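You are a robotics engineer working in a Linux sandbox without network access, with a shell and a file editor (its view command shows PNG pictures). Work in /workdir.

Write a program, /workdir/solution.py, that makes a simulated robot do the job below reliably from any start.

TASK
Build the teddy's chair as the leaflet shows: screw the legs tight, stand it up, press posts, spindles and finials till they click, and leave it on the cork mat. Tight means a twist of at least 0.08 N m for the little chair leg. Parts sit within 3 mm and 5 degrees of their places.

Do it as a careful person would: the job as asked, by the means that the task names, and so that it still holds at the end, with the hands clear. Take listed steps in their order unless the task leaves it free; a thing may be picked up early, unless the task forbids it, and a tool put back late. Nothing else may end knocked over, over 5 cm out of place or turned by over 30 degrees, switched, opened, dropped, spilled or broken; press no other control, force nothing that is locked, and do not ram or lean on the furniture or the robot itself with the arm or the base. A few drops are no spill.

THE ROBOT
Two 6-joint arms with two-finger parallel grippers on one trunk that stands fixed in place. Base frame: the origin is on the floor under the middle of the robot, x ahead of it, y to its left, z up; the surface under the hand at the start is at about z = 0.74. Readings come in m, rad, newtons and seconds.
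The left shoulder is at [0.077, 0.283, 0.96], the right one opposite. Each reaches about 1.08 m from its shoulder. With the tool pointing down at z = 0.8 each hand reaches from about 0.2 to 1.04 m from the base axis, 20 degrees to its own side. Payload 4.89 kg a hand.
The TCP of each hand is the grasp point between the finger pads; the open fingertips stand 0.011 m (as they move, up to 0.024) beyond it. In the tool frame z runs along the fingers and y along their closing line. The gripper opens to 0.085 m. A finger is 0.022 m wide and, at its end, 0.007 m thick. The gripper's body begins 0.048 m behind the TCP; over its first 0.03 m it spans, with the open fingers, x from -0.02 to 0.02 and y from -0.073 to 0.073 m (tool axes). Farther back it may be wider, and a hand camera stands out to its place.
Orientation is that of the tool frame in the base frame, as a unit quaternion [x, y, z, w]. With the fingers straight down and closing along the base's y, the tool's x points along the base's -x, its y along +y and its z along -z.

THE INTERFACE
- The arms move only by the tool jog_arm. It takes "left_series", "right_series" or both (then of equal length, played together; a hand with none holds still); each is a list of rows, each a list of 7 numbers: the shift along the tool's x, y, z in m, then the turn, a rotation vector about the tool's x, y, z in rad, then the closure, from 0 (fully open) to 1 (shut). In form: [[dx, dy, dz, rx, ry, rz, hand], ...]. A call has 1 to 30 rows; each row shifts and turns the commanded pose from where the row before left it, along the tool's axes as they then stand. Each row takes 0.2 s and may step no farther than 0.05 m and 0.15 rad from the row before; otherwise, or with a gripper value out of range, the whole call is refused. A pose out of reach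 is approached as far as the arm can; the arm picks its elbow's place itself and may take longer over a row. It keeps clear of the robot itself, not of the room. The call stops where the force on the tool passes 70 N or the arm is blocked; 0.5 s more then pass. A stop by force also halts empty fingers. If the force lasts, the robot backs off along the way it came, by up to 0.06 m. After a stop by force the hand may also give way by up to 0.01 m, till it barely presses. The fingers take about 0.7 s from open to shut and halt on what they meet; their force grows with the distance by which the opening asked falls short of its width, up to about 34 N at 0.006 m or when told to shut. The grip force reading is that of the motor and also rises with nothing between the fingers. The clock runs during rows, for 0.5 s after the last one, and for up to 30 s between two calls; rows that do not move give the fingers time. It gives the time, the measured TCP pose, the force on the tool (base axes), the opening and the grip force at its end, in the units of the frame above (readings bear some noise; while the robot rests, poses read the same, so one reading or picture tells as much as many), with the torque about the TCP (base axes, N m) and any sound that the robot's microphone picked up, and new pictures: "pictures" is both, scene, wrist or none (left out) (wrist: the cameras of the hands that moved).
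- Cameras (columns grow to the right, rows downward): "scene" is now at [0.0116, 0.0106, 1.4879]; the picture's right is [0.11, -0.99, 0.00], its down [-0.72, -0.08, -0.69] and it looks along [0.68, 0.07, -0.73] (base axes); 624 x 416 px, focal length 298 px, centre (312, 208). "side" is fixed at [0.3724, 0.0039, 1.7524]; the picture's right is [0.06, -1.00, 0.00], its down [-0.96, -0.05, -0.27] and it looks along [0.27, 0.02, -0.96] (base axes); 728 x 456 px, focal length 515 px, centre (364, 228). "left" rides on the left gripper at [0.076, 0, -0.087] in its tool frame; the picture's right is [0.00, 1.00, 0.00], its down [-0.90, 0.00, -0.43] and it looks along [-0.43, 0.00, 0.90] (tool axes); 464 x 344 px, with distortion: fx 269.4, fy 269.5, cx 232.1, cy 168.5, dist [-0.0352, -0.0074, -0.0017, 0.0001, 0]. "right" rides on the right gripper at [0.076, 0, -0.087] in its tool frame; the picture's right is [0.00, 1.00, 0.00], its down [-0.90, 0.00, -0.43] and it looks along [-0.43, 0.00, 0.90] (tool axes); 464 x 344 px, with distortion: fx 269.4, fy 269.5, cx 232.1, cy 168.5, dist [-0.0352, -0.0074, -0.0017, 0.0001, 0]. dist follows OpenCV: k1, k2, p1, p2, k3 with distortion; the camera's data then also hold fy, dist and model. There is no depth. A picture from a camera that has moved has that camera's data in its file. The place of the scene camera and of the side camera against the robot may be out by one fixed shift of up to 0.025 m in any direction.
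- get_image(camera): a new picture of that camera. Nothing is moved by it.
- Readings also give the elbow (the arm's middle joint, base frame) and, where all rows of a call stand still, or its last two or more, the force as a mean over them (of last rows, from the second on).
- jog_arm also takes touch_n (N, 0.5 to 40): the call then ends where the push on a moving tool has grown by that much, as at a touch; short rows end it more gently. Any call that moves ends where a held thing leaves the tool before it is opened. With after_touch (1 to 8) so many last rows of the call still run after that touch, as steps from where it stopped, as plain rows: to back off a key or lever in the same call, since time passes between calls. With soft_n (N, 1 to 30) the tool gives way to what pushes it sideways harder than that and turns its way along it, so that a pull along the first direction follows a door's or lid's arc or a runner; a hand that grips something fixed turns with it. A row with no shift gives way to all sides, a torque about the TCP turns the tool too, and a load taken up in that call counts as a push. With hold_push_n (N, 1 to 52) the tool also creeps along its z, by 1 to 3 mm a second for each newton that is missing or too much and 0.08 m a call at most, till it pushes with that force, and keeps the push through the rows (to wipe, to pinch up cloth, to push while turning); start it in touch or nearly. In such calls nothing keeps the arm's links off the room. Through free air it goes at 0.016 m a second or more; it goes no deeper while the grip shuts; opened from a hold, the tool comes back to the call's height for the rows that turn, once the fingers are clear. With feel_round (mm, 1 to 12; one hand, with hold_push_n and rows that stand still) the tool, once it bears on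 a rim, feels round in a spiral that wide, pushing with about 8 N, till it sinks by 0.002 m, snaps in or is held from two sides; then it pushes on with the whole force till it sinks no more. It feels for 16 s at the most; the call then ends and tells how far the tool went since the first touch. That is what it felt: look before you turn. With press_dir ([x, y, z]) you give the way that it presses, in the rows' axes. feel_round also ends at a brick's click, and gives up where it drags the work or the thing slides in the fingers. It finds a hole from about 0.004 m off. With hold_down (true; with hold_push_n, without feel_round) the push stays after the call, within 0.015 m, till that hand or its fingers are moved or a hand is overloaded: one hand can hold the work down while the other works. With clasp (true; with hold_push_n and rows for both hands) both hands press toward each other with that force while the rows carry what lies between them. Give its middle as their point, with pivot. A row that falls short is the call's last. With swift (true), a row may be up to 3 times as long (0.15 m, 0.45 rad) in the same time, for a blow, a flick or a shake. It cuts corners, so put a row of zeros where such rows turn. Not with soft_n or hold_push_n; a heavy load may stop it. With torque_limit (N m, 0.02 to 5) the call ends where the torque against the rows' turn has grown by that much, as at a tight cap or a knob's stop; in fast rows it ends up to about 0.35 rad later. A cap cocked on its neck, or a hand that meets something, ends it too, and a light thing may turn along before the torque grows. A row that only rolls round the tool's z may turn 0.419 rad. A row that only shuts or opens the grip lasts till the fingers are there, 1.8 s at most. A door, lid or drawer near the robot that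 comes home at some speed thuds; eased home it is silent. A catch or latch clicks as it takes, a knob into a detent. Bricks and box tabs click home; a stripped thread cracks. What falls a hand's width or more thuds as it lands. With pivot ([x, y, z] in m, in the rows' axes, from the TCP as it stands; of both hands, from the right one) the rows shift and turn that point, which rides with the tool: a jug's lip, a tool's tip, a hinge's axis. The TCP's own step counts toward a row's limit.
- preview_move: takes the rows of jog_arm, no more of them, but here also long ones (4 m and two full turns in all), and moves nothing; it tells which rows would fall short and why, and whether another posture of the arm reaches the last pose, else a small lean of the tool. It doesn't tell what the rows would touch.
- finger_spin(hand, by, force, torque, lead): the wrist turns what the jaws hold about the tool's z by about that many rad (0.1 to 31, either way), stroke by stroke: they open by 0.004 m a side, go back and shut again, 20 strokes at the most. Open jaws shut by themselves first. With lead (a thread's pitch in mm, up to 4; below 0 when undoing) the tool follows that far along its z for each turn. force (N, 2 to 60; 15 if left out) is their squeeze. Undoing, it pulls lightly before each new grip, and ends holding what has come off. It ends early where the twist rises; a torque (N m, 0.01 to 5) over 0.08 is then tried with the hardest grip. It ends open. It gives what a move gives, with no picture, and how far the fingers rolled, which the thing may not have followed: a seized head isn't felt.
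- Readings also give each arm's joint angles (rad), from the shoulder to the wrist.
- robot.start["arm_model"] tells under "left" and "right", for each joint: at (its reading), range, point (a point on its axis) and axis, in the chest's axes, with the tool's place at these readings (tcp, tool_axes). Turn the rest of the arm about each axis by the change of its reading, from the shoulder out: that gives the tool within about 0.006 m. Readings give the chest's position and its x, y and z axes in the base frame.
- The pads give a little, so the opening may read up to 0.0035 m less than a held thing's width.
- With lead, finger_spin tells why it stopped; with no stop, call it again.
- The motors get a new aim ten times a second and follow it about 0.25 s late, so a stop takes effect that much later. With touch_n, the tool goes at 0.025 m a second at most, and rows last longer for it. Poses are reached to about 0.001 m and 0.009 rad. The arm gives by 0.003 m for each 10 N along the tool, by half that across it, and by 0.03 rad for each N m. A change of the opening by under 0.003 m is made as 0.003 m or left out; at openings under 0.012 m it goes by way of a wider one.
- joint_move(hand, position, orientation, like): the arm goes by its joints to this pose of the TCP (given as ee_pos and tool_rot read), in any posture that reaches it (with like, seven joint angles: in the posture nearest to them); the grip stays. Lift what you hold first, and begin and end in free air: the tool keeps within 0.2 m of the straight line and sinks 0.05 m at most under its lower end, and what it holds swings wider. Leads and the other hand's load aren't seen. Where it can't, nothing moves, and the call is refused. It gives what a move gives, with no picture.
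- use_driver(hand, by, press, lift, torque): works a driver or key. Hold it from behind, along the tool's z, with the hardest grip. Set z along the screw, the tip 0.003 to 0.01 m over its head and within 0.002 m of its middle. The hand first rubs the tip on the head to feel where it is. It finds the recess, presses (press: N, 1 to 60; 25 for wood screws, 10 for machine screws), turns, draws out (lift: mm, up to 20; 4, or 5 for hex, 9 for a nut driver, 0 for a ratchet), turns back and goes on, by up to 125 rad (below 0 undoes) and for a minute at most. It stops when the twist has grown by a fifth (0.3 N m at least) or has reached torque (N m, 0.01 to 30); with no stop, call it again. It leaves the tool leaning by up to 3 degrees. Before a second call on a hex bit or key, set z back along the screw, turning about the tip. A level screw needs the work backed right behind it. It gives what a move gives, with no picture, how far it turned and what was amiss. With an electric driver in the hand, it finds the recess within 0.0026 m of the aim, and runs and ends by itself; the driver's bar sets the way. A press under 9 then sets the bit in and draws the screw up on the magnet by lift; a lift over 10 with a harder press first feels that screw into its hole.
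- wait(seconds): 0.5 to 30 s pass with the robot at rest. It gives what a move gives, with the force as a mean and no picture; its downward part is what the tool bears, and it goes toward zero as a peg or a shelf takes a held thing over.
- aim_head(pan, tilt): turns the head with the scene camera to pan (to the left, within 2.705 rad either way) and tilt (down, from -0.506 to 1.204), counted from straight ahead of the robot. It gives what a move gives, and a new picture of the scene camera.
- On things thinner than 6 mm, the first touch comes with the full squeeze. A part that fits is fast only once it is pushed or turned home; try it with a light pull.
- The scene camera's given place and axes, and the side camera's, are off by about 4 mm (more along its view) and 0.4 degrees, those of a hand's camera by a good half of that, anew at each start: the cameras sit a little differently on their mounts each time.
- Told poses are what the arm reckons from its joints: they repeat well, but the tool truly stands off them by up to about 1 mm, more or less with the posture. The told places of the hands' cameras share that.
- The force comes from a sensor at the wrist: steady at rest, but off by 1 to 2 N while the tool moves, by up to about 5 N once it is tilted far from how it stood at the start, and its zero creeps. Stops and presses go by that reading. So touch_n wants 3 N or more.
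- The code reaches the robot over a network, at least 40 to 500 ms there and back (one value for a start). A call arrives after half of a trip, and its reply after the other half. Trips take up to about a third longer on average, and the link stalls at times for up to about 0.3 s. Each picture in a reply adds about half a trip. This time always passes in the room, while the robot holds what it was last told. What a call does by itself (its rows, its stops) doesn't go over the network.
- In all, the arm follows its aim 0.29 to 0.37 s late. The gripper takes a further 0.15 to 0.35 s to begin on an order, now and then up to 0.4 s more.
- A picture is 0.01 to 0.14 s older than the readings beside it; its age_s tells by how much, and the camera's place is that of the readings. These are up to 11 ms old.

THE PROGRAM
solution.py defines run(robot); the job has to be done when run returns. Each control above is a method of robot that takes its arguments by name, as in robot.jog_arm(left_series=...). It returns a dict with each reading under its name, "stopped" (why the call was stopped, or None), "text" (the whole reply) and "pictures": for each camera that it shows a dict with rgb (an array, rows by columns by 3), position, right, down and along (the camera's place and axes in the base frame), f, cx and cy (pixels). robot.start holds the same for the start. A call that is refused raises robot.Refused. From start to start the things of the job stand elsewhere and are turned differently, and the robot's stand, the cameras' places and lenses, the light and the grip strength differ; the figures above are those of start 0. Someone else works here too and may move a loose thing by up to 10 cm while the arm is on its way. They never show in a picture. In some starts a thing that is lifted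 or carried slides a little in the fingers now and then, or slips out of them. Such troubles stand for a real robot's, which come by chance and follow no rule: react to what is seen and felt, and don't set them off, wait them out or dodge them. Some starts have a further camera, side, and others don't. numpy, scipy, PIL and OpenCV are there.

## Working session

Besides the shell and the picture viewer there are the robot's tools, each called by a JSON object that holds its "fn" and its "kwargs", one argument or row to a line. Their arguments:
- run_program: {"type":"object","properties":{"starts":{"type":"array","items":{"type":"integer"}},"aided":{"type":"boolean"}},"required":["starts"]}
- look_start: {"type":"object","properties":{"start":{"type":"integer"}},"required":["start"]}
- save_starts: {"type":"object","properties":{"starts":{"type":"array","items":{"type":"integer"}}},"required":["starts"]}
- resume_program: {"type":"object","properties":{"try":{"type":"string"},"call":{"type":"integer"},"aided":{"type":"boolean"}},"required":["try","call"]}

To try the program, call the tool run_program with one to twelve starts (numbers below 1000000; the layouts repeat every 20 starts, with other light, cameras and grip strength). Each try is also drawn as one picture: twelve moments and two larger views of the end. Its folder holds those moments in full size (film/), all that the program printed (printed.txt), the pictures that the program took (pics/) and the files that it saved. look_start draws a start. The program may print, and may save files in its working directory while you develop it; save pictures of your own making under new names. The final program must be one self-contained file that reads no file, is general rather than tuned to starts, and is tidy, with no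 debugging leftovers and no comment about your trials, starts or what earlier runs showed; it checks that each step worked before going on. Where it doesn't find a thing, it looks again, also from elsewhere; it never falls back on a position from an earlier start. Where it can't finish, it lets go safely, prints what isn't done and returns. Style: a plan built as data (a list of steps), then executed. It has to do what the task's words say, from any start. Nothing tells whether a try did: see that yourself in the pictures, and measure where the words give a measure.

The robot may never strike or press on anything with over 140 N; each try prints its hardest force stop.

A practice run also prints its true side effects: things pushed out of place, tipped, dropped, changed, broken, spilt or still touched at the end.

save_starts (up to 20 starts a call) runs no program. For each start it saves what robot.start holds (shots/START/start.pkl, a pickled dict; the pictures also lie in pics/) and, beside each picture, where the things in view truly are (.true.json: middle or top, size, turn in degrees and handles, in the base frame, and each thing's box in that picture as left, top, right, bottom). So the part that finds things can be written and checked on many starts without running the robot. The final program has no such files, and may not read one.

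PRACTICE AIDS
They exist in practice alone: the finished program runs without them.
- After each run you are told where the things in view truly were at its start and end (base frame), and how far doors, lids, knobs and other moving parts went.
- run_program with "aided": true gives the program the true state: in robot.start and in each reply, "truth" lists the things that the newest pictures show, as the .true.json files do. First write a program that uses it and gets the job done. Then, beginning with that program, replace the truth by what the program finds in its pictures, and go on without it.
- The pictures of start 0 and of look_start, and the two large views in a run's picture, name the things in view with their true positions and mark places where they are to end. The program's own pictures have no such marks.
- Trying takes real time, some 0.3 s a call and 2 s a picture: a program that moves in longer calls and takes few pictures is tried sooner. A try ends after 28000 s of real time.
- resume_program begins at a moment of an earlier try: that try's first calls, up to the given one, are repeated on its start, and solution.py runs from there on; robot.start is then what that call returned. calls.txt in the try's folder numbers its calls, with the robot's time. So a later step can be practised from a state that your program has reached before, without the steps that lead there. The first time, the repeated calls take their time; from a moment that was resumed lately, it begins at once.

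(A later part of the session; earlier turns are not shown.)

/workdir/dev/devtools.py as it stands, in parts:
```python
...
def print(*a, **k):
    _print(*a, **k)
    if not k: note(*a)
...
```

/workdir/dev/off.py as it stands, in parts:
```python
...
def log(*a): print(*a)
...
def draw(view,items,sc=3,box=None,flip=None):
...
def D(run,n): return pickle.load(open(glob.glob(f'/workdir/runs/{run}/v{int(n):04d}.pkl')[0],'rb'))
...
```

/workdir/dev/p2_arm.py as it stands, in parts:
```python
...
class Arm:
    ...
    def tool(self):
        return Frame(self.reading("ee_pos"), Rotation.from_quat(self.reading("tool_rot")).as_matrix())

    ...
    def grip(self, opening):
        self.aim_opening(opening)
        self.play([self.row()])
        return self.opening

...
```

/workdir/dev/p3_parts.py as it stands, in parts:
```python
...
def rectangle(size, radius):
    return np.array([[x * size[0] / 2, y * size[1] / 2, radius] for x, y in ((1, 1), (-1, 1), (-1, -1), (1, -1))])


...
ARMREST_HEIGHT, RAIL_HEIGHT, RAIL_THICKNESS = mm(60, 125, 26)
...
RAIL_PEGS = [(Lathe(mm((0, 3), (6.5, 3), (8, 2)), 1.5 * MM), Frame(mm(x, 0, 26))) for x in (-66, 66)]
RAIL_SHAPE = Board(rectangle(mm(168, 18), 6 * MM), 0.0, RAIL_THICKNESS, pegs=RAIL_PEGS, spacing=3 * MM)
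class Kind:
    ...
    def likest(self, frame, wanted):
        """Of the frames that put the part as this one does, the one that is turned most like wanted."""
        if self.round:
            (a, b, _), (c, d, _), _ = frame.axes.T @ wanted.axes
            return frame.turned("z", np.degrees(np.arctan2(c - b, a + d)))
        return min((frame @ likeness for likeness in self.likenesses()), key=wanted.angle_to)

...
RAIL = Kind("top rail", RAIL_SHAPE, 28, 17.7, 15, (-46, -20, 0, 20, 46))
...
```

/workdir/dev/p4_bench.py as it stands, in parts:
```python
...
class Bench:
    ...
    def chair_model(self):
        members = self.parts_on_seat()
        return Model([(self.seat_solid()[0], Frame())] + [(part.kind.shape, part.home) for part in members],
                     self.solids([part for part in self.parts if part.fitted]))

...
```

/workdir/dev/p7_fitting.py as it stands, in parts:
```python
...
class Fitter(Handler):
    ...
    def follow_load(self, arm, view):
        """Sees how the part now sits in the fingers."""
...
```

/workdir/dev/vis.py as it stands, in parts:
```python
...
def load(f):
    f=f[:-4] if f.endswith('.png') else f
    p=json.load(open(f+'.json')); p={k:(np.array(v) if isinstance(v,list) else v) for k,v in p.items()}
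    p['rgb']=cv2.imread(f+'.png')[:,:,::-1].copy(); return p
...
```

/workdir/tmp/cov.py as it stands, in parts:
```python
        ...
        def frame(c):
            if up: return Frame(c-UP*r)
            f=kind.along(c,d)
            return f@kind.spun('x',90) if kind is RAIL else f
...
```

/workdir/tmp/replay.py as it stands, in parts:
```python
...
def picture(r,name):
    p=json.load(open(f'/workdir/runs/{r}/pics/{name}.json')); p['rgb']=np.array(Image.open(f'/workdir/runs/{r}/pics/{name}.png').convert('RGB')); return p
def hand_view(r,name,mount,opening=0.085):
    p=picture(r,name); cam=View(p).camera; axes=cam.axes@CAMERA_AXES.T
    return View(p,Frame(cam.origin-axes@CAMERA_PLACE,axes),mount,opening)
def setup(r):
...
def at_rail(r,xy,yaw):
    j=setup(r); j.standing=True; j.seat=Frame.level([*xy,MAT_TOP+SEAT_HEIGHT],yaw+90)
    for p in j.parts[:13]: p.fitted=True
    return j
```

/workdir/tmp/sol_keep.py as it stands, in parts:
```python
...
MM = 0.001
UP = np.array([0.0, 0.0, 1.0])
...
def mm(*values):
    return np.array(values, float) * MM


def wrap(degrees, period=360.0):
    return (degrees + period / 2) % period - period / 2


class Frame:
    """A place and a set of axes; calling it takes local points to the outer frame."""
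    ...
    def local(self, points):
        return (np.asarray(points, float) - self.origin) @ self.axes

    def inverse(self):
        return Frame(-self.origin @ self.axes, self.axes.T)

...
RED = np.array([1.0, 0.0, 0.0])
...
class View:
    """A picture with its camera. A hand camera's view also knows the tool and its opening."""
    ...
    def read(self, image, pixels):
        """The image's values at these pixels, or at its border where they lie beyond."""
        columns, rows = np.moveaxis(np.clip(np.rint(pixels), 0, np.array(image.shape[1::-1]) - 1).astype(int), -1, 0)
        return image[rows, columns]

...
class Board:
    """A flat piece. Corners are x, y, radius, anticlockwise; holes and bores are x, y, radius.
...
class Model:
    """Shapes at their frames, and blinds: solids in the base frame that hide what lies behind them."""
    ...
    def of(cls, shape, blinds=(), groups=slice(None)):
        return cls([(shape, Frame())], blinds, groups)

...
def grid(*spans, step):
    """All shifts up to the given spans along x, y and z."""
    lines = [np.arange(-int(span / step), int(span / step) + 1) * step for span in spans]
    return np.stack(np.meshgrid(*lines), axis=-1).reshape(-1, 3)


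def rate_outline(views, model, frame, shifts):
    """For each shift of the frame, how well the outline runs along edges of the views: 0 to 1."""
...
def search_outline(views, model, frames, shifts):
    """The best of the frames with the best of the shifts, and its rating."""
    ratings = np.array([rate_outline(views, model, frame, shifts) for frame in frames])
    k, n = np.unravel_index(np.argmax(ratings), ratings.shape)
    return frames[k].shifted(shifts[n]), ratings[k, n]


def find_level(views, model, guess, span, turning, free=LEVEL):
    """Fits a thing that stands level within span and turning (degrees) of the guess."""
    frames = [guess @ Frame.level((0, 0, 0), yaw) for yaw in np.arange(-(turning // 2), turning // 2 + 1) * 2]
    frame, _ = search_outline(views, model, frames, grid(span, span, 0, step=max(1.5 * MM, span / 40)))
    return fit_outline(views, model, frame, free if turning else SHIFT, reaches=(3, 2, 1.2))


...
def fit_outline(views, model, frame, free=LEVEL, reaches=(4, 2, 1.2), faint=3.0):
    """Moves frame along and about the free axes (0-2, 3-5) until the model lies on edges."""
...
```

```bash
cd /workdir && for s in 63 64; do grep wait runs/053_start$s/calls.txt | tr '\n' ';'; echo; done; sed -n 468,505p runs/053_start64/calls.txt | tr '\n' ';'; cat > tmp/x2.py <<'P'
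exec(open('/workdir/tmp/replay.py').read())
for r,xy,yaw,ns in (('053_start64',(0.757,-0.033),60,(519,530,703)),('053_start63',(0.656,0.019),95,(539,551)),('053_start66',(0.668,-0.036),74,(624,))):
    j=at_rail(r,xy,yaw); part=j.parts[13]; arm=j.right
    for n in ns:
        v=hand_view(r,f'{n}_right',arm.mount,0.0177)
        j.body.readings.update(right_ee_pos=v.tool.origin,right_tool_rot=Rotation.from_matrix(v.tool.axes).as_quat())
        arm.load,arm.held=part,RAIL.grip.inverse()
        print(r,n); j.follow_load(arm,v)
        fit=find_level([v],j.chair_model(),j.seat,10*MM,6); print('   seat',fit.frame,fit.share,fit.shares)
        print('   rail in seat',(fit.frame@part.home).local((v.tool@arm.held).origin)/MM, 'yaw',wrap((v.tool@arm.held).yaw-(fit.frame@part.home).yaw,180))
P
python3 tmp/x2.py | grep -v "^survey\|^find seat\|^calib\|^mat\|^leaflet\|^tray"
```

```text
169 405.3 s wait;170 407.0 s wait;459 1024.3 s wait;460 1026.0 s wait;493 1114.4 s wait;494 1116.0 s wait;
96 219.7 s wait;97 221.3 s wait;475 1046.7 s wait;476 1048.3 s wait;487 1085.9 s wait;488 1087.5 s wait;508 1152.5 s wait;509 1154.1 s wait;
468 1033.0 s jog_arm;469 1034.3 s jog_arm;470 1036.3 s jog_arm;471 1038.0 s jog_arm;472 1039.9 s jog_arm;473 1041.3 s jog_arm;474 1045.1 s jog_arm;475 1046.7 s wait;476 1048.3 s wait;477 1051.5 s jog_arm;478 1053.9 s jog_arm;479 1054.8 s jog_arm;480 1056.1 s jog_arm;481 1058.1 s jog_arm;482 1060.2 s jog_arm;483 1077.5 s jog_arm;484 1079.5 s jog_arm;485 1080.8 s jog_arm;486 1084.3 s jog_arm;487 1085.9 s wait;488 1087.5 s wait;489 1090.6 s jog_arm;490 1097.4 s jog_arm;491 1101.0 s jog_arm;492 1107.7 s jog_arm;493 1109.7 s jog_arm;494 1112.6 s jog_arm;495 1114.0 s jog_arm;496 1115.1 s jog_arm;497 1122.0 s jog_arm;498 1125.5 s jog_arm;499 1126.5 s jog_arm;500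 1133.3 s jog_arm;501 1134.5 s jog_arm;502 1135.5 s jog_arm;503 1141.7 s jog_arm;504 1144.9 s jog_arm;505 1148.0 s jog_arm;053_start64 519
held 0.85 [0.81 0.88 0.5 ] [ 0.  0. 28.] [5.92 0.14 0.02] 0.2931264665287879
   seat [760.9 -32.5 887. ] mm, yaw 149.93, tilt 0.00 0.891213389121339 [1.   0.   0.   0.   0.   0.   0.   0.   0.   0.   0.92 0.   0.86 1.   0.   0.   0.5  1.   0.   0.   0.   0.   0.  ]
   rail in seat [ 6.19 -0.75 38.09] yaw -0.16308232667013556
053_start64 530
held 0.84 [0.82 0.81 0.5 ] [ 0.  0. 28.] [7.03 0.19 0.  ] 0.8541315897048534
   seat [761.1 -32.4 887. ] mm, yaw 149.87, tilt 0.00 0.8547717842323651 [0.96 0.   0.   0.   0.   0.   0.   0.   0.   0.   0.89 0.   0.83 1.   0.   0.   0.53 1.   0.   0.   0.   0.   0.  ]
   rail in seat [ 3.96  0.59 40.23] yaw -0.1055365054510986
053_start64 703
held 0.82 [0.92 0.85 0.1 ] [ 0.  0. 28.] [1.41 0.04 0.  ] 0.28910200550682663
   seat [758.3 -31.4 887. ] mm, yaw 150.08, tilt 0.00 0.891213389121339 [0.95 0.   0.   0.   0.   0.   0.   0.   0.   0.   0.89 0.   0.87 1.   0.   0.   0.62 1.   0.   0.   0.   0.   0.  ]
   rail in seat [-1.17  1.84 39.07] yaw 0.1667473982946035
053_start63 539
held 0.75 [0.7  0.75 0.  ] [ 0.  0. 28.] [ 9.46 -0.13 -0.02] 2.249976132623073
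   seat [655.8  17.1 887. ] mm, yaw -174.81, tilt 0.00 0.7786885245901639 [0.89 0.   0.   0.   0.   0.   0.   0.   0.   0.   0.77 0.   0.65 0.89 0.   0.   0.76 0.85 0.   0.   0.   0.   0.  ]
   rail in seat [ 9.5  -0.69 37.79] yaw 0.22460769604516884
053_start63 551
held 0.75 [0.78 0.77 0.12] [ 0.  0. 28.] [ 6.46 -0.02  0.  ] 0.1700155653896454
   seat [655.9  17.2 887. ] mm, yaw -174.82, tilt 0.00 0.7740585774058577 [0.93 0.   0.   0.   0.   0.   0.   0.   0.   0.   0.72 0.   0.62 0.93 0.   0.   0.8  0.78 0.   0.   0.   0.   0.  ]
   rail in seat [ 6.49 -0.56 39.94] yaw -0.24005097646453066
053_start66 624
held 0.74 [0.86 0.73 0.14] [ 0.  0. 28.] [ 0.47  0.1  -0.  ] 0.20442667008145338
   seat [667.9 -35.3 887. ] mm, yaw 164.32, tilt 0.00 0.9004329004329005 [0.98 0.   0.   0.   0.   0.   0.   0.   0.   0.   0.86 0.   0.86 0.81 0.   0.   0.79 1.   0.   0.   0.   0.   0.  ]
   rail in seat [-0.38  0.03 38.62] yaw -0.061253311851487524
```

```bash
cd /workdir && cat > tmp/x3.py <<'P'
exec(open('/workdir/tmp/replay.py').read())
ims=[]
for r,ns in (('053_start64',(519,530,703)),('053_start63',(539,551))):
    j=setup(r); arm=j.right
    for n in ns:
        v=hand_view(r,f'{n}_right',arm.mount,0.0177)
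        model=Model.of(RAIL_SHAPE); f0=v.tool@RAIL.grip.inverse()
        frame,_=search_outline([v],model,[f0],grid(24*MM,0,0,step=MM)@f0.axes.T)
        fit=fit_outline([v],model,frame,(0,1,4,5),(3,1.5,1))
        g=fit_outline([v],model,frame,(0,1,5),(3,1.5,1))
        h=fit_outline([v],model,frame,(0,1,2,4,5),(3,1.5,1))
        e=lambda fit:(f0.local(fit.frame.origin)/MM, np.degrees(Rotation.from_matrix(f0.axes.T@fit.frame.axes).as_rotvec()), fit.shares)
        print(r,n,f0.local(frame.origin)[0]/MM,'\n  pitch',*e(fit),'\n  flat ',*e(g),'\n  all  ',*e(h))
        im=draw(v,[(model,fit.frame)],4,flip=False)
        ims.append(np.vstack([im[0:440,740:1100],im[1100:1376,740:1100]]))
cv2.imwrite('tmp/a.png',np.hstack(ims))
P
python3 tmp/x3.py
```

```text
053_start64 519 6.0000205422000175 
  pitch [5.92 0.14 0.02] [0.   0.29 0.02] [0.81 0.88 0.5 ] 
  flat  [ 5.34  0.14 -0.  ] [ 0.   -0.    0.02] [0.82 0.88 0.38] 
  all   [ 6.23  0.17 -1.39] [-0.    2.11 -0.09] [0.82 0.81 0.5 ]
053_start64 530 7.0000239658999845 
  pitch [7.03 0.19 0.  ] [-0.    0.85 -0.1 ] [0.82 0.81 0.5 ] 
  flat  [6.16 0.14 0.  ] [ 0.   -0.   -0.03] [0.81 0.82 0.  ] 
  all   [ 1.73  0.08 -3.04] [ 0.    0.07 -0.02] [0.88 0.88 0.1 ]
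053_start64 703 1.0000034236999913 
  pitch [1.41 0.04 0.  ] [0.   0.27 0.1 ] [0.92 0.85 0.1 ] 
  flat  [ 1.55  0.05 -0.  ] [-0.    0.    0.09] [0.87 0.83 0.25] 
  all   [1.43 0.05 0.25] [-0.    0.07  0.09] [0.9  0.83 0.1 ]
053_start63 539 7.000023965899997 
  pitch [ 9.46 -0.13 -0.02] [-0.    2.23  0.3 ] [0.7  0.75 0.  ] 
  flat  [ 6.69 -0.04  0.  ] [-0.   0.   0.2] [0.74 0.77 0.  ] 
  all   [ 5.42 -0.09 -2.12] [-0.    1.51  0.24] [0.81 0.83 0.33]
053_start63 551 7.0000239659 
  pitch [ 6.46 -0.02  0.  ] [-0.   -0.01  0.17] [0.78 0.77 0.12] 
  flat  [ 6.66 -0.03  0.  ] [0.   0.   0.18] [0.78 0.85 0.  ] 
  all   [-0.06 -0.01 -4.2 ] [ 0.   -0.17  0.16] [0.87 0.83 0.15]
```

View /workdir/tmp/a.png

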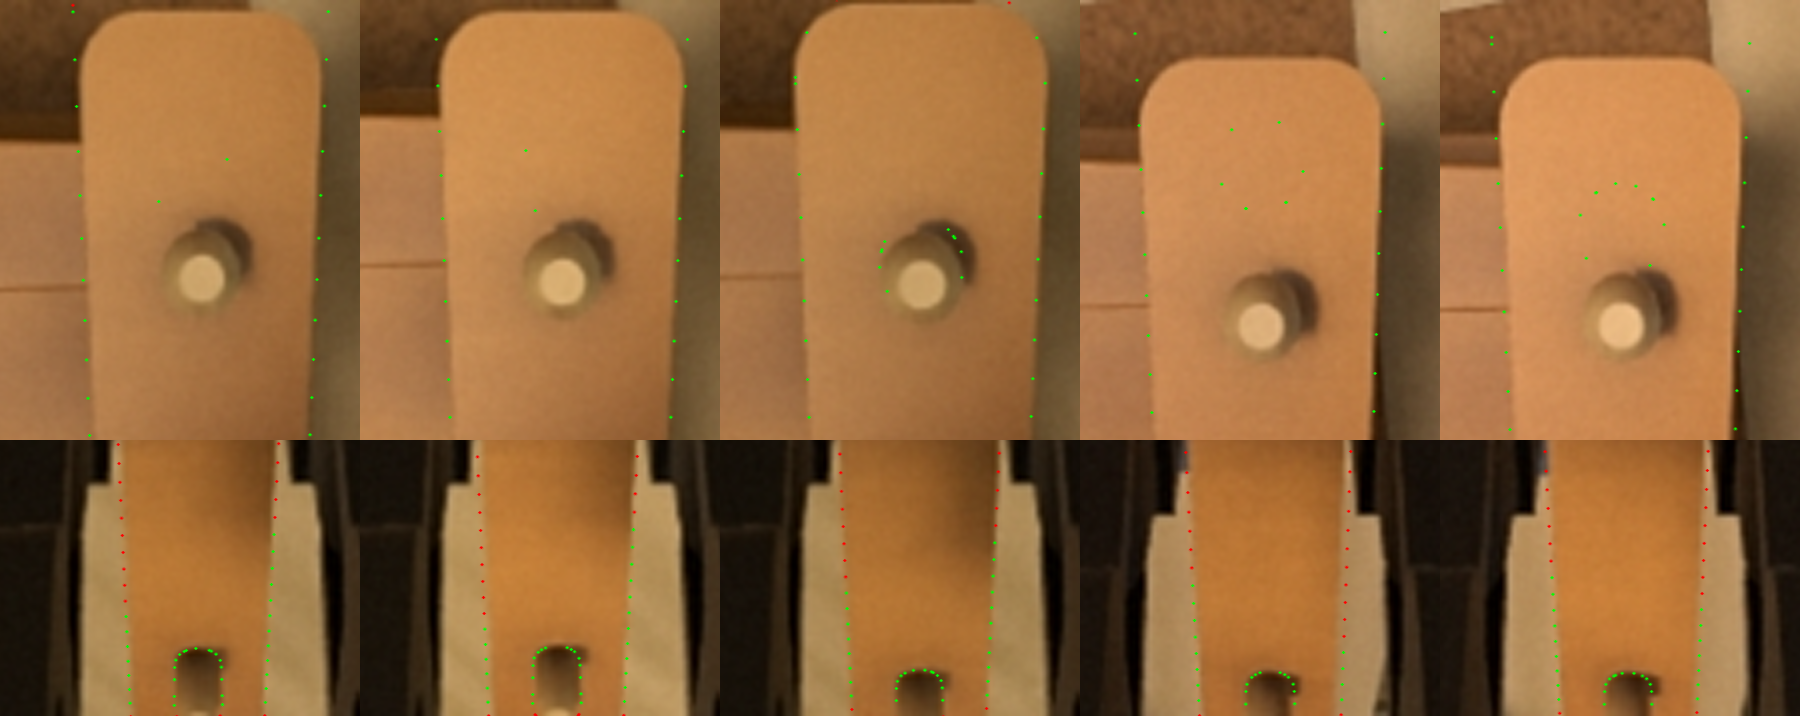

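```bash
cd /workdir && cat > tmp/collect.py <<'P'
exec(open('/workdir/tmp/replay.py').read())
import re
cases=[]
for f in sorted(glob.glob('/workdir/runs/0[2-5]*/log.txt')):
    r=f.split('/')[-2]; L=open(f).read().split('\n')
    for k,l in enumerate(L):
        m=re.match(r'#(\d+) t=\S+ held ',l)
        if not m or not os.path.exists(f'/workdir/runs/{r}/v{int(m.group(1)):04d}.pkl'): continue
        n=int(m.group(1)); d=D(r,n)
        if 'state' not in d: continue
        st=d['state'][d['side']]
        if not st.get('load'): continue
        true=next((x.strip() for x in L[k+1:k+4] if 'TRUEHELD' in x),'')
        after=[x.split(' ',2)[2] for x in L[k+1:k+8] if re.match(r'#\d+ t=\S+ (touch|gauge|down|thread) ',x)][:2]
        cases.append(dict(run=r,n=n,part=st['load'][1],held=st['held'][1:],old=l,true=true,after=after))
pickle.dump(cases,open('/workdir/tmp/heldcases.pkl','wb'))
import collections; print(collections.Counter(c['part'] for c in cases))
P
python3 tmp/collect.py; cat dev/slides.py | head -30; grep -h " gauge " runs/0[2-5]*/log.txt | awk '{printf "%.1f ", $4}'
```

```text
Counter({8: 74, 9: 70, 13: 32})
import sys,re,glob,numpy as np
for d in sys.argv[1:]:
    L=open(d+'/log.txt').read().split('\n'); step=''
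    for i,l in enumerate(L):
        if ' STEP ' in l: step=' '.join(l.split()[3:])
        if 'TRUEHELD [(' in l:
            m=re.search(r'TRUEHELD \[\(array\(\[(.*?)\]\), (\w+)',l); v=np.array([float(x) for x in m.group(1).split(',')]); t=int(m.group(2)); t=min(t,180-t)
            if np.abs(v).max()>1.9 or t>1: print(d[5:],step,'true',v,t,'|',re.sub(r'\s+',' ',L[i-1])[:130])
-8.9 6.8 27.1 7.0 21.2 28.7 13.0 31.5 32.7 46.0 6.1 45.8 36.2 17.1 6.3 -0.1 24.2 8.8 9.5 9.9 17.9 23.5 5.8 6.6 24.1 3.6 44.8 6.1 6.9 14.5 23.4 6.9 26.1 -5.2 6.8 -0.2 40.8 45.8 8.9 -51.2 44.8 -1.7 
```

```bash
cd /workdir && cat > tmp/railset.py <<'P'
exec(open('/workdir/tmp/replay.py').read())
_log=log
def log(*a): pass
out=[]
for c in pickle.load(open('/workdir/tmp/heldcases.pkl','rb')):
    d=D(c['run'],c['n'])
    out.append(dict(c,picture=d['picture'],tool=d['tool'],mount=d['mount'],opening=d['opening']))
for d in sorted(glob.glob('/workdir/runs/053_*')+glob.glob('/workdir/runs/028_*')):
    r=d.split('/')[-1]
    try: j=setup(r)
    except Exception as e: print(r,'setup',e); continue
    names=sorted((os.path.basename(f)[:-4] for f in glob.glob(d+'/pics/*_right.png')),key=lambda n:int(n.split('_')[0]))
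    for n in names:
        if int(n.split('_')[0])<420: continue
        v=hand_view(r,n,j.right.mount,0.0177)
        if v.tool.tilt<178 or abs(v.tool.origin[2]-1.079)>0.008: continue
        if v.rgb[215:240,200:208].mean()>90 or v.rgb[215:240,256:264].mean()>90: continue
        if rate_outline([v],Model.of(RAIL_SHAPE),v.tool@RAIL.grip.inverse(),np.zeros((1,3)))[0]<0.2: continue
        h=RAIL.grip.inverse()
        out.append(dict(run=r,n=n,part=13,held=(h.origin,h.axes),old='',true='',after=[],picture=picture(r,n),tool=(v.tool.origin,v.tool.axes),mount=(j.right.mount.origin,j.right.mount.axes),opening=0.0177)); print(r,n,flush=True)
pickle.dump(out,open('/workdir/tmp/heldviews.pkl','wb'))
P
time python3 tmp/railset.py
```

```text
028_start45 697_right
028_start46 527_right
028_start47 524_right
028_start48 583_right
028_start49 519_right
028_start50 531_right
028_start51 619_right
028_start51 630_right
028_start52 735_right
028_start53 536_right
028_start54 507_right
028_start55 532_right
028_start56 529_right
053_start57 534_right
053_start58 803_right
053_start59 518_right
053_start60 688_right
053_start61 547_right
053_start62 506_right
053_start63 539_right
053_start63 551_right
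053_start64 519_right
053_start64 530_right
053_start64 703_right
053_start65 519_right
053_start66 624_right
053_start67 526_right
053_start68 556_right
real	8m39.737s
user	16m46.165s
sys	0m3.182s
```

```bash
cd /workdir && cat > tmp/x4.py <<'P'
exec(open('/workdir/dev/off.py').read())
C=[c for c in pickle.load(open('/workdir/tmp/heldviews.pkl','rb')) if c['part']==13]
def view(c): return View(c['picture'],Frame(*c['tool']),Frame(*c['mount']),c['opening'])
TIP=Board(rectangle(mm(3.8,3.8),1.85*MM),-0.01*MM,0.0,key=RED,spacing=0.4*MM)
BODY=Board(rectangle(mm(168,18),6*MM),0.0,RAIL_THICKNESS,pegs=RAIL_PEGS,spacing=2*MM)
model=Model([(BODY,Frame()),(TIP,Frame(mm(66,0,34)))])
if __name__=='__main__':
  for c in C:
    v=view(c); f0=v.tool@Frame(*c['held'])
    f0=RAIL.likest(f0,v.tool@RAIL.grip.inverse())
    shifts=grid(24*MM,0,12*MM,step=0.8*MM)-UP*8*MM
    t=time.time()
    frame,rating=search_outline([v],model,[f0],shifts@f0.axes.T)
    e=lambda fit:(f0.local(fit.frame.origin)/MM, np.degrees(Rotation.from_matrix(f0.axes.T@fit.frame.axes).as_rotvec())[1:], fit.shares)
    a=fit_outline([v],model,frame,(0,1,2,5),(1.5,1,0.8)); b=fit_outline([v],model,a.frame,(0,1,2,4,5),(1.5,1,0.8))
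    print(c['run'],c['n'],f0.local(frame.origin)[::2]/MM,round(rating,2),'|',*e(a),'|',*e(b)[:2],c['true'][16:45],[x[-22:] for x in c['after'][:1]])
P
python3 tmp/x4.py
```

```text
023_start21 632 [ 0.  -0.8] 0.46 | [-0.31  0.04 -0.16] [-0.   0.1] [0.88 0.77 0.57 0.97] | [-0.33  0.04 -0.17] [0.02 0.11] ([-0.37, -0.39,  0.2 ]), 0)]  ['ue [-0.16 -0.2   0.3 ]']
023_start22 651 [-0.8 -0.8] 0.48 | [-0.62 -0.17 -0.32] [ 0.   -0.02] [0.88 0.69 0.43 1.  ] | [-0.73 -0.17 -0.39] [ 0.15 -0.02] ([-0.77,  0.05,  0.1 ]), 0)]  ['ue [-0.44 -0.45  0.6 ]']
023_start23 819 [ -8.8 -10.4] 0.28 | [-9.1  -0.22 -9.82] [0.   0.47] [0.72 0.53 0.33 0.  ] | [-9.13 -0.2  -9.22] [0.14 0.49] ([-4.68,  0.14,  8.9 ]), 0)]  ['ue [-0.25  0.09 23.5 ]']
023_start23 1173 [-0.  -0.8] 0.42 | [-0.34  0.   -0.52] [ 0.   -0.02] [0.8  0.72 0.15 1.  ] | [-0.2   0.   -0.32] [-0.17 -0.  ] ([ 0.76, -0.27, -0.06]), 1)]  ['ue [-0.01 -0.24  0.53]']
023_start25 792 [-0.8 -0.8] 0.46 | [-0.52  0.01 -0.02] [0.   0.05] [0.92 0.66 0.33 1.  ] | [-0.63  0.01 -0.17] [0.14 0.05] ([ 1.91,  0.6 , -0.  ]), 0)]  ['ue [ 0.64  0.01 14.3 ]']
023_start25 803 [0.  1.6] 0.38 | [0.09 0.33 2.54] [ 0.   -0.33] [0.73 0.   0.21 1.  ] | [ 2.27 -0.01 -0.11] [-3.27  0.  ] ([-1.79, -0.09,  0.4 ]), 3)]  ['ue [ 0.08 -0.34  2.8 ]']
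023_start27 2171 [-0.8 -1.6] 0.35 | [-0.22 -0.31 -0.67] [-0.   -0.16] [0.92 0.69 0.5  1.  ] | [-0.25 -0.31 -0.7 ] [ 0.04 -0.16] ([0.13, 0.55, 0.1 ]), 0)] sea [' True [0.16 0.23 0.4 ]']
023_start28 671 [0. 0.] 0.48 | [-0.39  0.   -0.04] [0.   0.02] [0.89 0.85 0.47 1.  ] | [-0.58  0.   -0.22] [0.25 0.02] ([-0.31,  0.58,  0.5 ]), 0)]  ['ue [-0.36  0.1   0.4 ]']
023_start32 736 [-0.  -0.8] 0.49 | [-0.32 -0.03 -0.34] [ 0.   -0.07] [0.91 0.75 0.21 1.  ] | [-0.19 -0.04 -0.19] [-0.16 -0.07] ([ 0.29, -0.04, -0.01]), 0)]  ['ue [-0.43  0.57 -0.02]']
026_start33 518 [-0.8 -0.8] 0.45 | [-0.6  -0.14 -0.12] [ 0.   -0.11] [0.82 0.85 0.18 1.  ] | [-0.63 -0.14 -0.16] [ 0.04 -0.11]  ['ue [ 0.43 -0.03  0.2 ]']
026_start34 439 [-0.8 -0.8] 0.44 | [-0.64 -0.2  -0.13] [ 0.   -0.06] [0.9  0.63 0.57 1.  ] | [-0.74 -0.2  -0.24] [ 0.14 -0.07]  ['ue [-0.1  -0.36  0.1 ]']
026_start35 683 [-0.8 -4.8] 0.49 | [-0.71  0.04 -4.61] [-0.  -0.2] [0.86 0.88 0.36 0.86] | [-0.47  0.04 -4.28] [-0.32 -0.18]  ['ue [ 0.53 -0.03  4.2 ]']
026_start35 693 [-0.8 -4. ] 0.51 | [-0.49  0.02 -4.14] [-0.   -0.03] [0.9  0.88 0.5  1.  ] | [-0.52  0.02 -4.16] [ 0.03 -0.03]  [' True [0.02 0.22 3.9 ]']
026_start35 738 [0. 0.] 0.45 | [0.32 0.06 0.4 ] [-0.   -0.15] [0.89 0.63 0.57 1.  ] | [0.15 0.06 0.17] [ 0.2  -0.17]  ['ue [ 0.32  0.42 -0.33]']
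026_start36 470 [-0.  -0.8] 0.4 | [ 0.32  0.22 -0.06] [-0.    0.35] [0.8  0.87 0.21 1.  ] | [ 0.2   0.22 -0.23] [0.16 0.35]  ['ue [-0.12 -0.03  0.3 ]']
026_start37 468 [-0.8 -1.6] 0.44 | [-0.58  0.08 -0.03] [0.   0.01] [0.82 0.   0.2  1.  ] | [-0.58  0.08 -0.02] [-0.    0.01]  ['ue [-0.17  0.04  0.1 ]']
026_start38 463 [0. 0.] 0.45 | [-0.19  0.11 -0.02] [-0.    0.16] [0.84 0.63 0.4  1.  ] | [-0.29  0.11 -0.11] [0.13 0.17]  ['ue [ 0.14 -0.6   0.2 ]']
026_start39 489 [ 0.  -1.6] 0.42 | [ 0.2  -0.15 -0.33] [0.   0.04] [0.88 0.75 0.54 0.89] | [ 0.03 -0.15 -0.59] [0.22 0.04]  ['ue [-0.18  0.56  0.3 ]']
026_start40 499 [0. 0.] 0.42 | [-0.32  0.05 -0.07] [-0.    0.02] [0.88 0.57 0.43 1.  ] | [-0.26  0.05  0.  ] [-0.07  0.02]  ['ue [ 0.34  0.12 -0.3 ]']
026_start41 509 [ 0.  -2.4] 0.47 | [-0.13  0.11 -2.27] [0.   0.03] [0.85 0.67 0.5  0.75] | [ 0.06  0.12 -1.98] [-0.22  0.04]  [' True [0.14 0.28 2.2 ]']
026_start42 463 [-0.  -0.8] 0.48 | [-0.27  0.11 -0.6 ] [ 0. -0.] [0.87 0.92 0.46 0.97] | [-0.08  0.11 -0.35] [-0.26  0.  ]  ['ue [ 0.21 -0.49  0.1 ]']
026_start43 448 [-0.8 -1.6] 0.42 | [-0.9  -0.02 -0.97] [ 0.   -0.07] [0.84 0.59 0.44 0.97] | [-0.46 -0.03 -0.37] [-0.53 -0.05]  ['ue [-0.17 -0.03  0.5 ]']
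026_start44 600 [-0.8 -0.8] 0.48 | [-1.03 -0.11 -0.8 ] [-0.    0.04] [0.85 0.92 0.41 1.  ] | [-0.95 -0.11 -0.71] [-0.1   0.04]  ['ue [-0.37  0.    0.9 ]']
048_start33 742 [-0. -4.] 0.46 | [ 0.29 -0.08 -0.95] [-0.   -0.06] [0.88 0.2  0.   1.  ] | [ 0.05 -0.05 -0.15] [ 0.48 -0.09] ([-0.53, -0.02,  0.13]), 1)]  ['ue [ 0.24 -0.26  0.33]']
048_start45 612 [-0.8 -0.8] 0.47 | [-0.86 -0.08 -0.51] [ 0.   -0.14] [0.87 0.75 0.21 1.  ] | [-0.79 -0.08 -0.42] [-0.1  -0.14] ([-0.66, -0.39,  0.01]), 0)]  ['ue [ 0.02 -0.12  0.3 ]']
048_start51 900 [-0.8 -1.6] 0.43 | [-0.63  0.12 -0.37] [ 0.   -0.32] [0.86 0.59 0.56 0.75] | [-0.43  0.11 -0.11] [-0.24 -0.32] ([-0.99, -0.18,  0.  ]), 0)]  ['ue [ 0.31 -0.09  0.4 ]']
048_start54 878 [ 0.  -0.8] 0.45 | [ 0.06 -0.02 -0.25] [-0.    0.17] [0.98 0.72 0.35 1.  ] | [-0.05 -0.02 -0.36] [0.14 0.16] ([ 0.66, -0.19, -0.21]), 0)]  ['ue [ 0.04  0.2  -0.01]']
048_start56 559 [-0.  -0.8] 0.43 | [-0.1   0.14 -0.27] [0.   0.12] [0.81 0.63 0.36 1.  ] | [-0.36  0.13 -0.65] [0.32 0.12] ([-0.54,  0.19,  0.3 ]), 0)]  ['ue [-0.22  0.07  0.5 ]']
051_start52 1028 [-12.8 -12. ] 0.1 | [-11.55  -0.21  -7.11] [ 0.   -0.66] [0.45 0.24 0.11 0.06] | [-11.63  -0.17  -5.84] [-0.06 -0.67]  []
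051_start52 1176 [0. 0.] 0.45 | [0.1  0.13 0.56] [-0.    0.09] [0.88 0.77 0.6  1.  ] | [-0.04  0.13  0.33] [0.19 0.09] ([ 2.19,  0.22, -0.59]), 0)]  ['ue [ 0.02  0.09 13.61]']
051_start52 1188 [ 1.6 -2.4] 0.44 | [ 1.85  0.12 -0.97] [0.   0.12] [0.9  0.83 0.6  1.  ] | [ 1.7   0.12 -1.2 ] [0.21 0.12] ([-0.83,  0.19,  0.5 ]), 0)]  ['ue [-0.04 -0.32  1.2 ]']
052_start48 778 [0. 0.] 0.39 | [-0.26 -0.14 -0.02] [0.   0.25] [0.73 0.65 0.71 0.78] | [-0.42 -0.14 -0.24] [0.19 0.27] ([-1.04, -0.05, -0.42]), 1)]  ['ue [-0.31 -0.3   0.08]']
028_start45 697_right [-0.  -1.6] 0.48 | [-0.27  0.22 -1.4 ] [ 0.   -0.25] [0.89 0.77 0.14 1.  ] | [-0.43  0.23 -1.59] [ 0.22 -0.26]  []
028_start46 527_right [-0.  -1.6] 0.46 | [-0.06 -0.13 -1.16] [0.   0.19] [0.79 1.   0.31 1.  ] | [ 0.01 -0.13 -1.08] [-0.11  0.19]  []
028_start47 524_right [ 0.  -0.8] 0.47 | [-0.09 -0.03 -0.76] [-0.   -0.15] [0.87 0.83 0.21 1.  ] | [-0.1  -0.03 -0.78] [ 0.02 -0.15]  []
028_start48 583_right [-0.  -1.6] 0.4 | [ 0.35  0.08 -0.81] [-0.   -0.07] [0.82 0.5  0.64 0.75] | [ 0.37  0.08 -0.78] [-0.03 -0.07]  []
028_start49 519_right [-0.8 -3.2] 0.44 | [-0.41 -0.07 -0.75] [ 0.   -0.11] [0.88 0.63 0.33 1.  ] | [-0.62 -0.07 -0.97] [ 0.26 -0.11]  []
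028_start50 531_right [-0.8 -0.8] 0.42 | [-0.77  0.18 -0.62] [-0.    0.07] [0.84 0.73 0.46 1.  ] | [-0.8   0.19 -0.65] [0.03 0.07]  []
028_start51 619_right [-0.8 -7.2] 0.47 | [-0.55  0.09 -6.11] [ 0.   -0.21] [0.88 0.6  0.67 0.67] | [-0.42  0.09 -5.95] [-0.2 -0.2]  []
028_start51 630_right [-0.8 -7.2] 0.47 | [-0.5   0.09 -6.05] [-0.   -0.19] [0.88 0.6  0.67 0.69] | [-0.45  0.08 -5.99] [-0.07 -0.19]  []
028_start52 735_right [-0.8 -2.4] 0.45 | [-1.15  0.22 -2.01] [-0.  -0.2] [0.82 1.   0.5  1.  ] | [-0.63  0.21 -1.27] [-0.61 -0.18]  []
028_start53 536_right [-0.  -1.6] 0.43 | [ 0.09 -0.05 -1.06] [-0.    0.16] [0.91 0.72 0.23 1.  ] | [-0.13 -0.06 -1.32] [0.28 0.15]  []
028_start54 507_right [ 0.8 -1.6] 0.45 | [ 0.74 -0.   -1.04] [-0.   -0.01] [0.91 0.9  0.35 1.  ] | [ 0.68  0.   -1.11] [ 0.08 -0.02]  []
028_start55 532_right [-0.8 -1.6] 0.48 | [-0.73 -0.19 -1.02] [-0.    0.08] [0.88 1.   0.38 1.  ] | [-0.72 -0.19 -1.01] [-0.02  0.08]  []
028_start56 529_right [-0.  -2.4] 0.44 | [ 0.11 -0.   -1.75] [-0.   0.3] [0.79 0.75 0.36 1.  ] | [ 0.02 -0.   -1.87] [0.1 0.3]  []
053_start57 534_right [-0.8 -1.6] 0.4 | [-0.67  0.11 -0.79] [0.   0.19] [0.87 0.83 0.   1.  ] | [-0.62  0.11 -0.7 ] [-0.07  0.19]  []
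053_start58 803_right [-0.8 -1.6] 0.43 | [-0.64  0.17 -1.04] [-0.  0.] [0.84 0.66 0.33 1.  ] | [-0.7   0.18 -1.1 ] [ 0.07 -0.  ]  []
053_start59 518_right [ 0.8 -2.4] 0.45 | [ 0.51 -0.01 -1.88] [ 0.   -0.05] [0.88 0.87 0.46 1.  ] | [ 0.62 -0.02 -1.75] [-0.15 -0.04]  []
053_start60 688_right [-0.8 -1.6] 0.45 | [-0.84 -0.03 -1.56] [-0.   -0.02] [0.86 0.85 0.22 1.  ] | [-0.56 -0.04 -1.2 ] [-0.33 -0.  ]  []
053_start61 547_right [ 0.  -1.6] 0.47 | [-0.03  0.1  -1.03] [-0.   -0.09] [0.87 0.85 0.43 1.  ] | [-0.13  0.1  -1.2 ] [ 0.12 -0.08]  []
053_start62 506_right [ 1.6 -1.6] 0.44 | [ 1.38  0.05 -0.86] [-0.   -0.19] [0.85 0.72 0.5  1.  ] | [ 1.21  0.04 -1.09] [ 0.21 -0.19]  []
053_start63 539_right [-0.  -4.8] 0.46 | [-0.17 -0.03 -4.43] [-0.    0.18] [0.89 0.85 0.31 1.  ] | [-0.13 -0.02 -4.37] [-0.07  0.17]  []
053_start63 551_right [ 0.  -4.8] 0.47 | [-0.14 -0.02 -4.42] [0.   0.16] [0.84 0.85 0.38 1.  ] | [-0.14 -0.02 -4.42] [-0.    0.16]  []
053_start64 519_right [ 0.8 -4. ] 0.5 | [ 0.58  0.09 -3.51] [0.   0.02] [0.87 0.82 0.43 1.  ] | [ 0.32  0.08 -3.89] [0.33 0.01]  []
053_start64 530_right [-0.  -4.8] 0.5 | [ 0.3   0.08 -3.9 ] [ 0.   -0.02] [0.87 0.88 0.43 1.  ] | [ 0.33  0.08 -3.86] [-0.04 -0.02]  []
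053_start64 703_right [0.8 0. ] 0.45 | [ 0.47  0.03 -0.32] [-0.    0.09] [0.88 0.83 0.36 1.  ] | [ 0.43  0.03 -0.38] [0.05 0.09]  []
053_start65 519_right [-0.8 -1.6] 0.46 | [-0.74  0.17 -1.18] [ 0.   -0.01] [0.88 0.75 0.43 1.  ] | [-0.83  0.17 -1.26] [0.11 0.  ]  []
053_start66 624_right [ 0.8 -0.8] 0.43 | [0.54 0.09 0.23] [0.   0.06] [0.85 0.73 0.21 1.  ] | [0.52 0.09 0.21] [0.04 0.06]  []
053_start67 526_right [-0.  -0.8] 0.45 | [ 0.14  0.07 -0.75] [-0.   -0.08] [0.78 0.66 0.38 1.  ] | [ 0.05  0.07 -0.82] [ 0.13 -0.08]  []
053_start68 556_right [ 0.  -1.6] 0.49 | [-0.06 -0.07 -1.45] [0.   0.02] [0.88 0.63 0.53 1.  ] | [-0.02 -0.07 -1.41] [-0.05  0.02]  []
```

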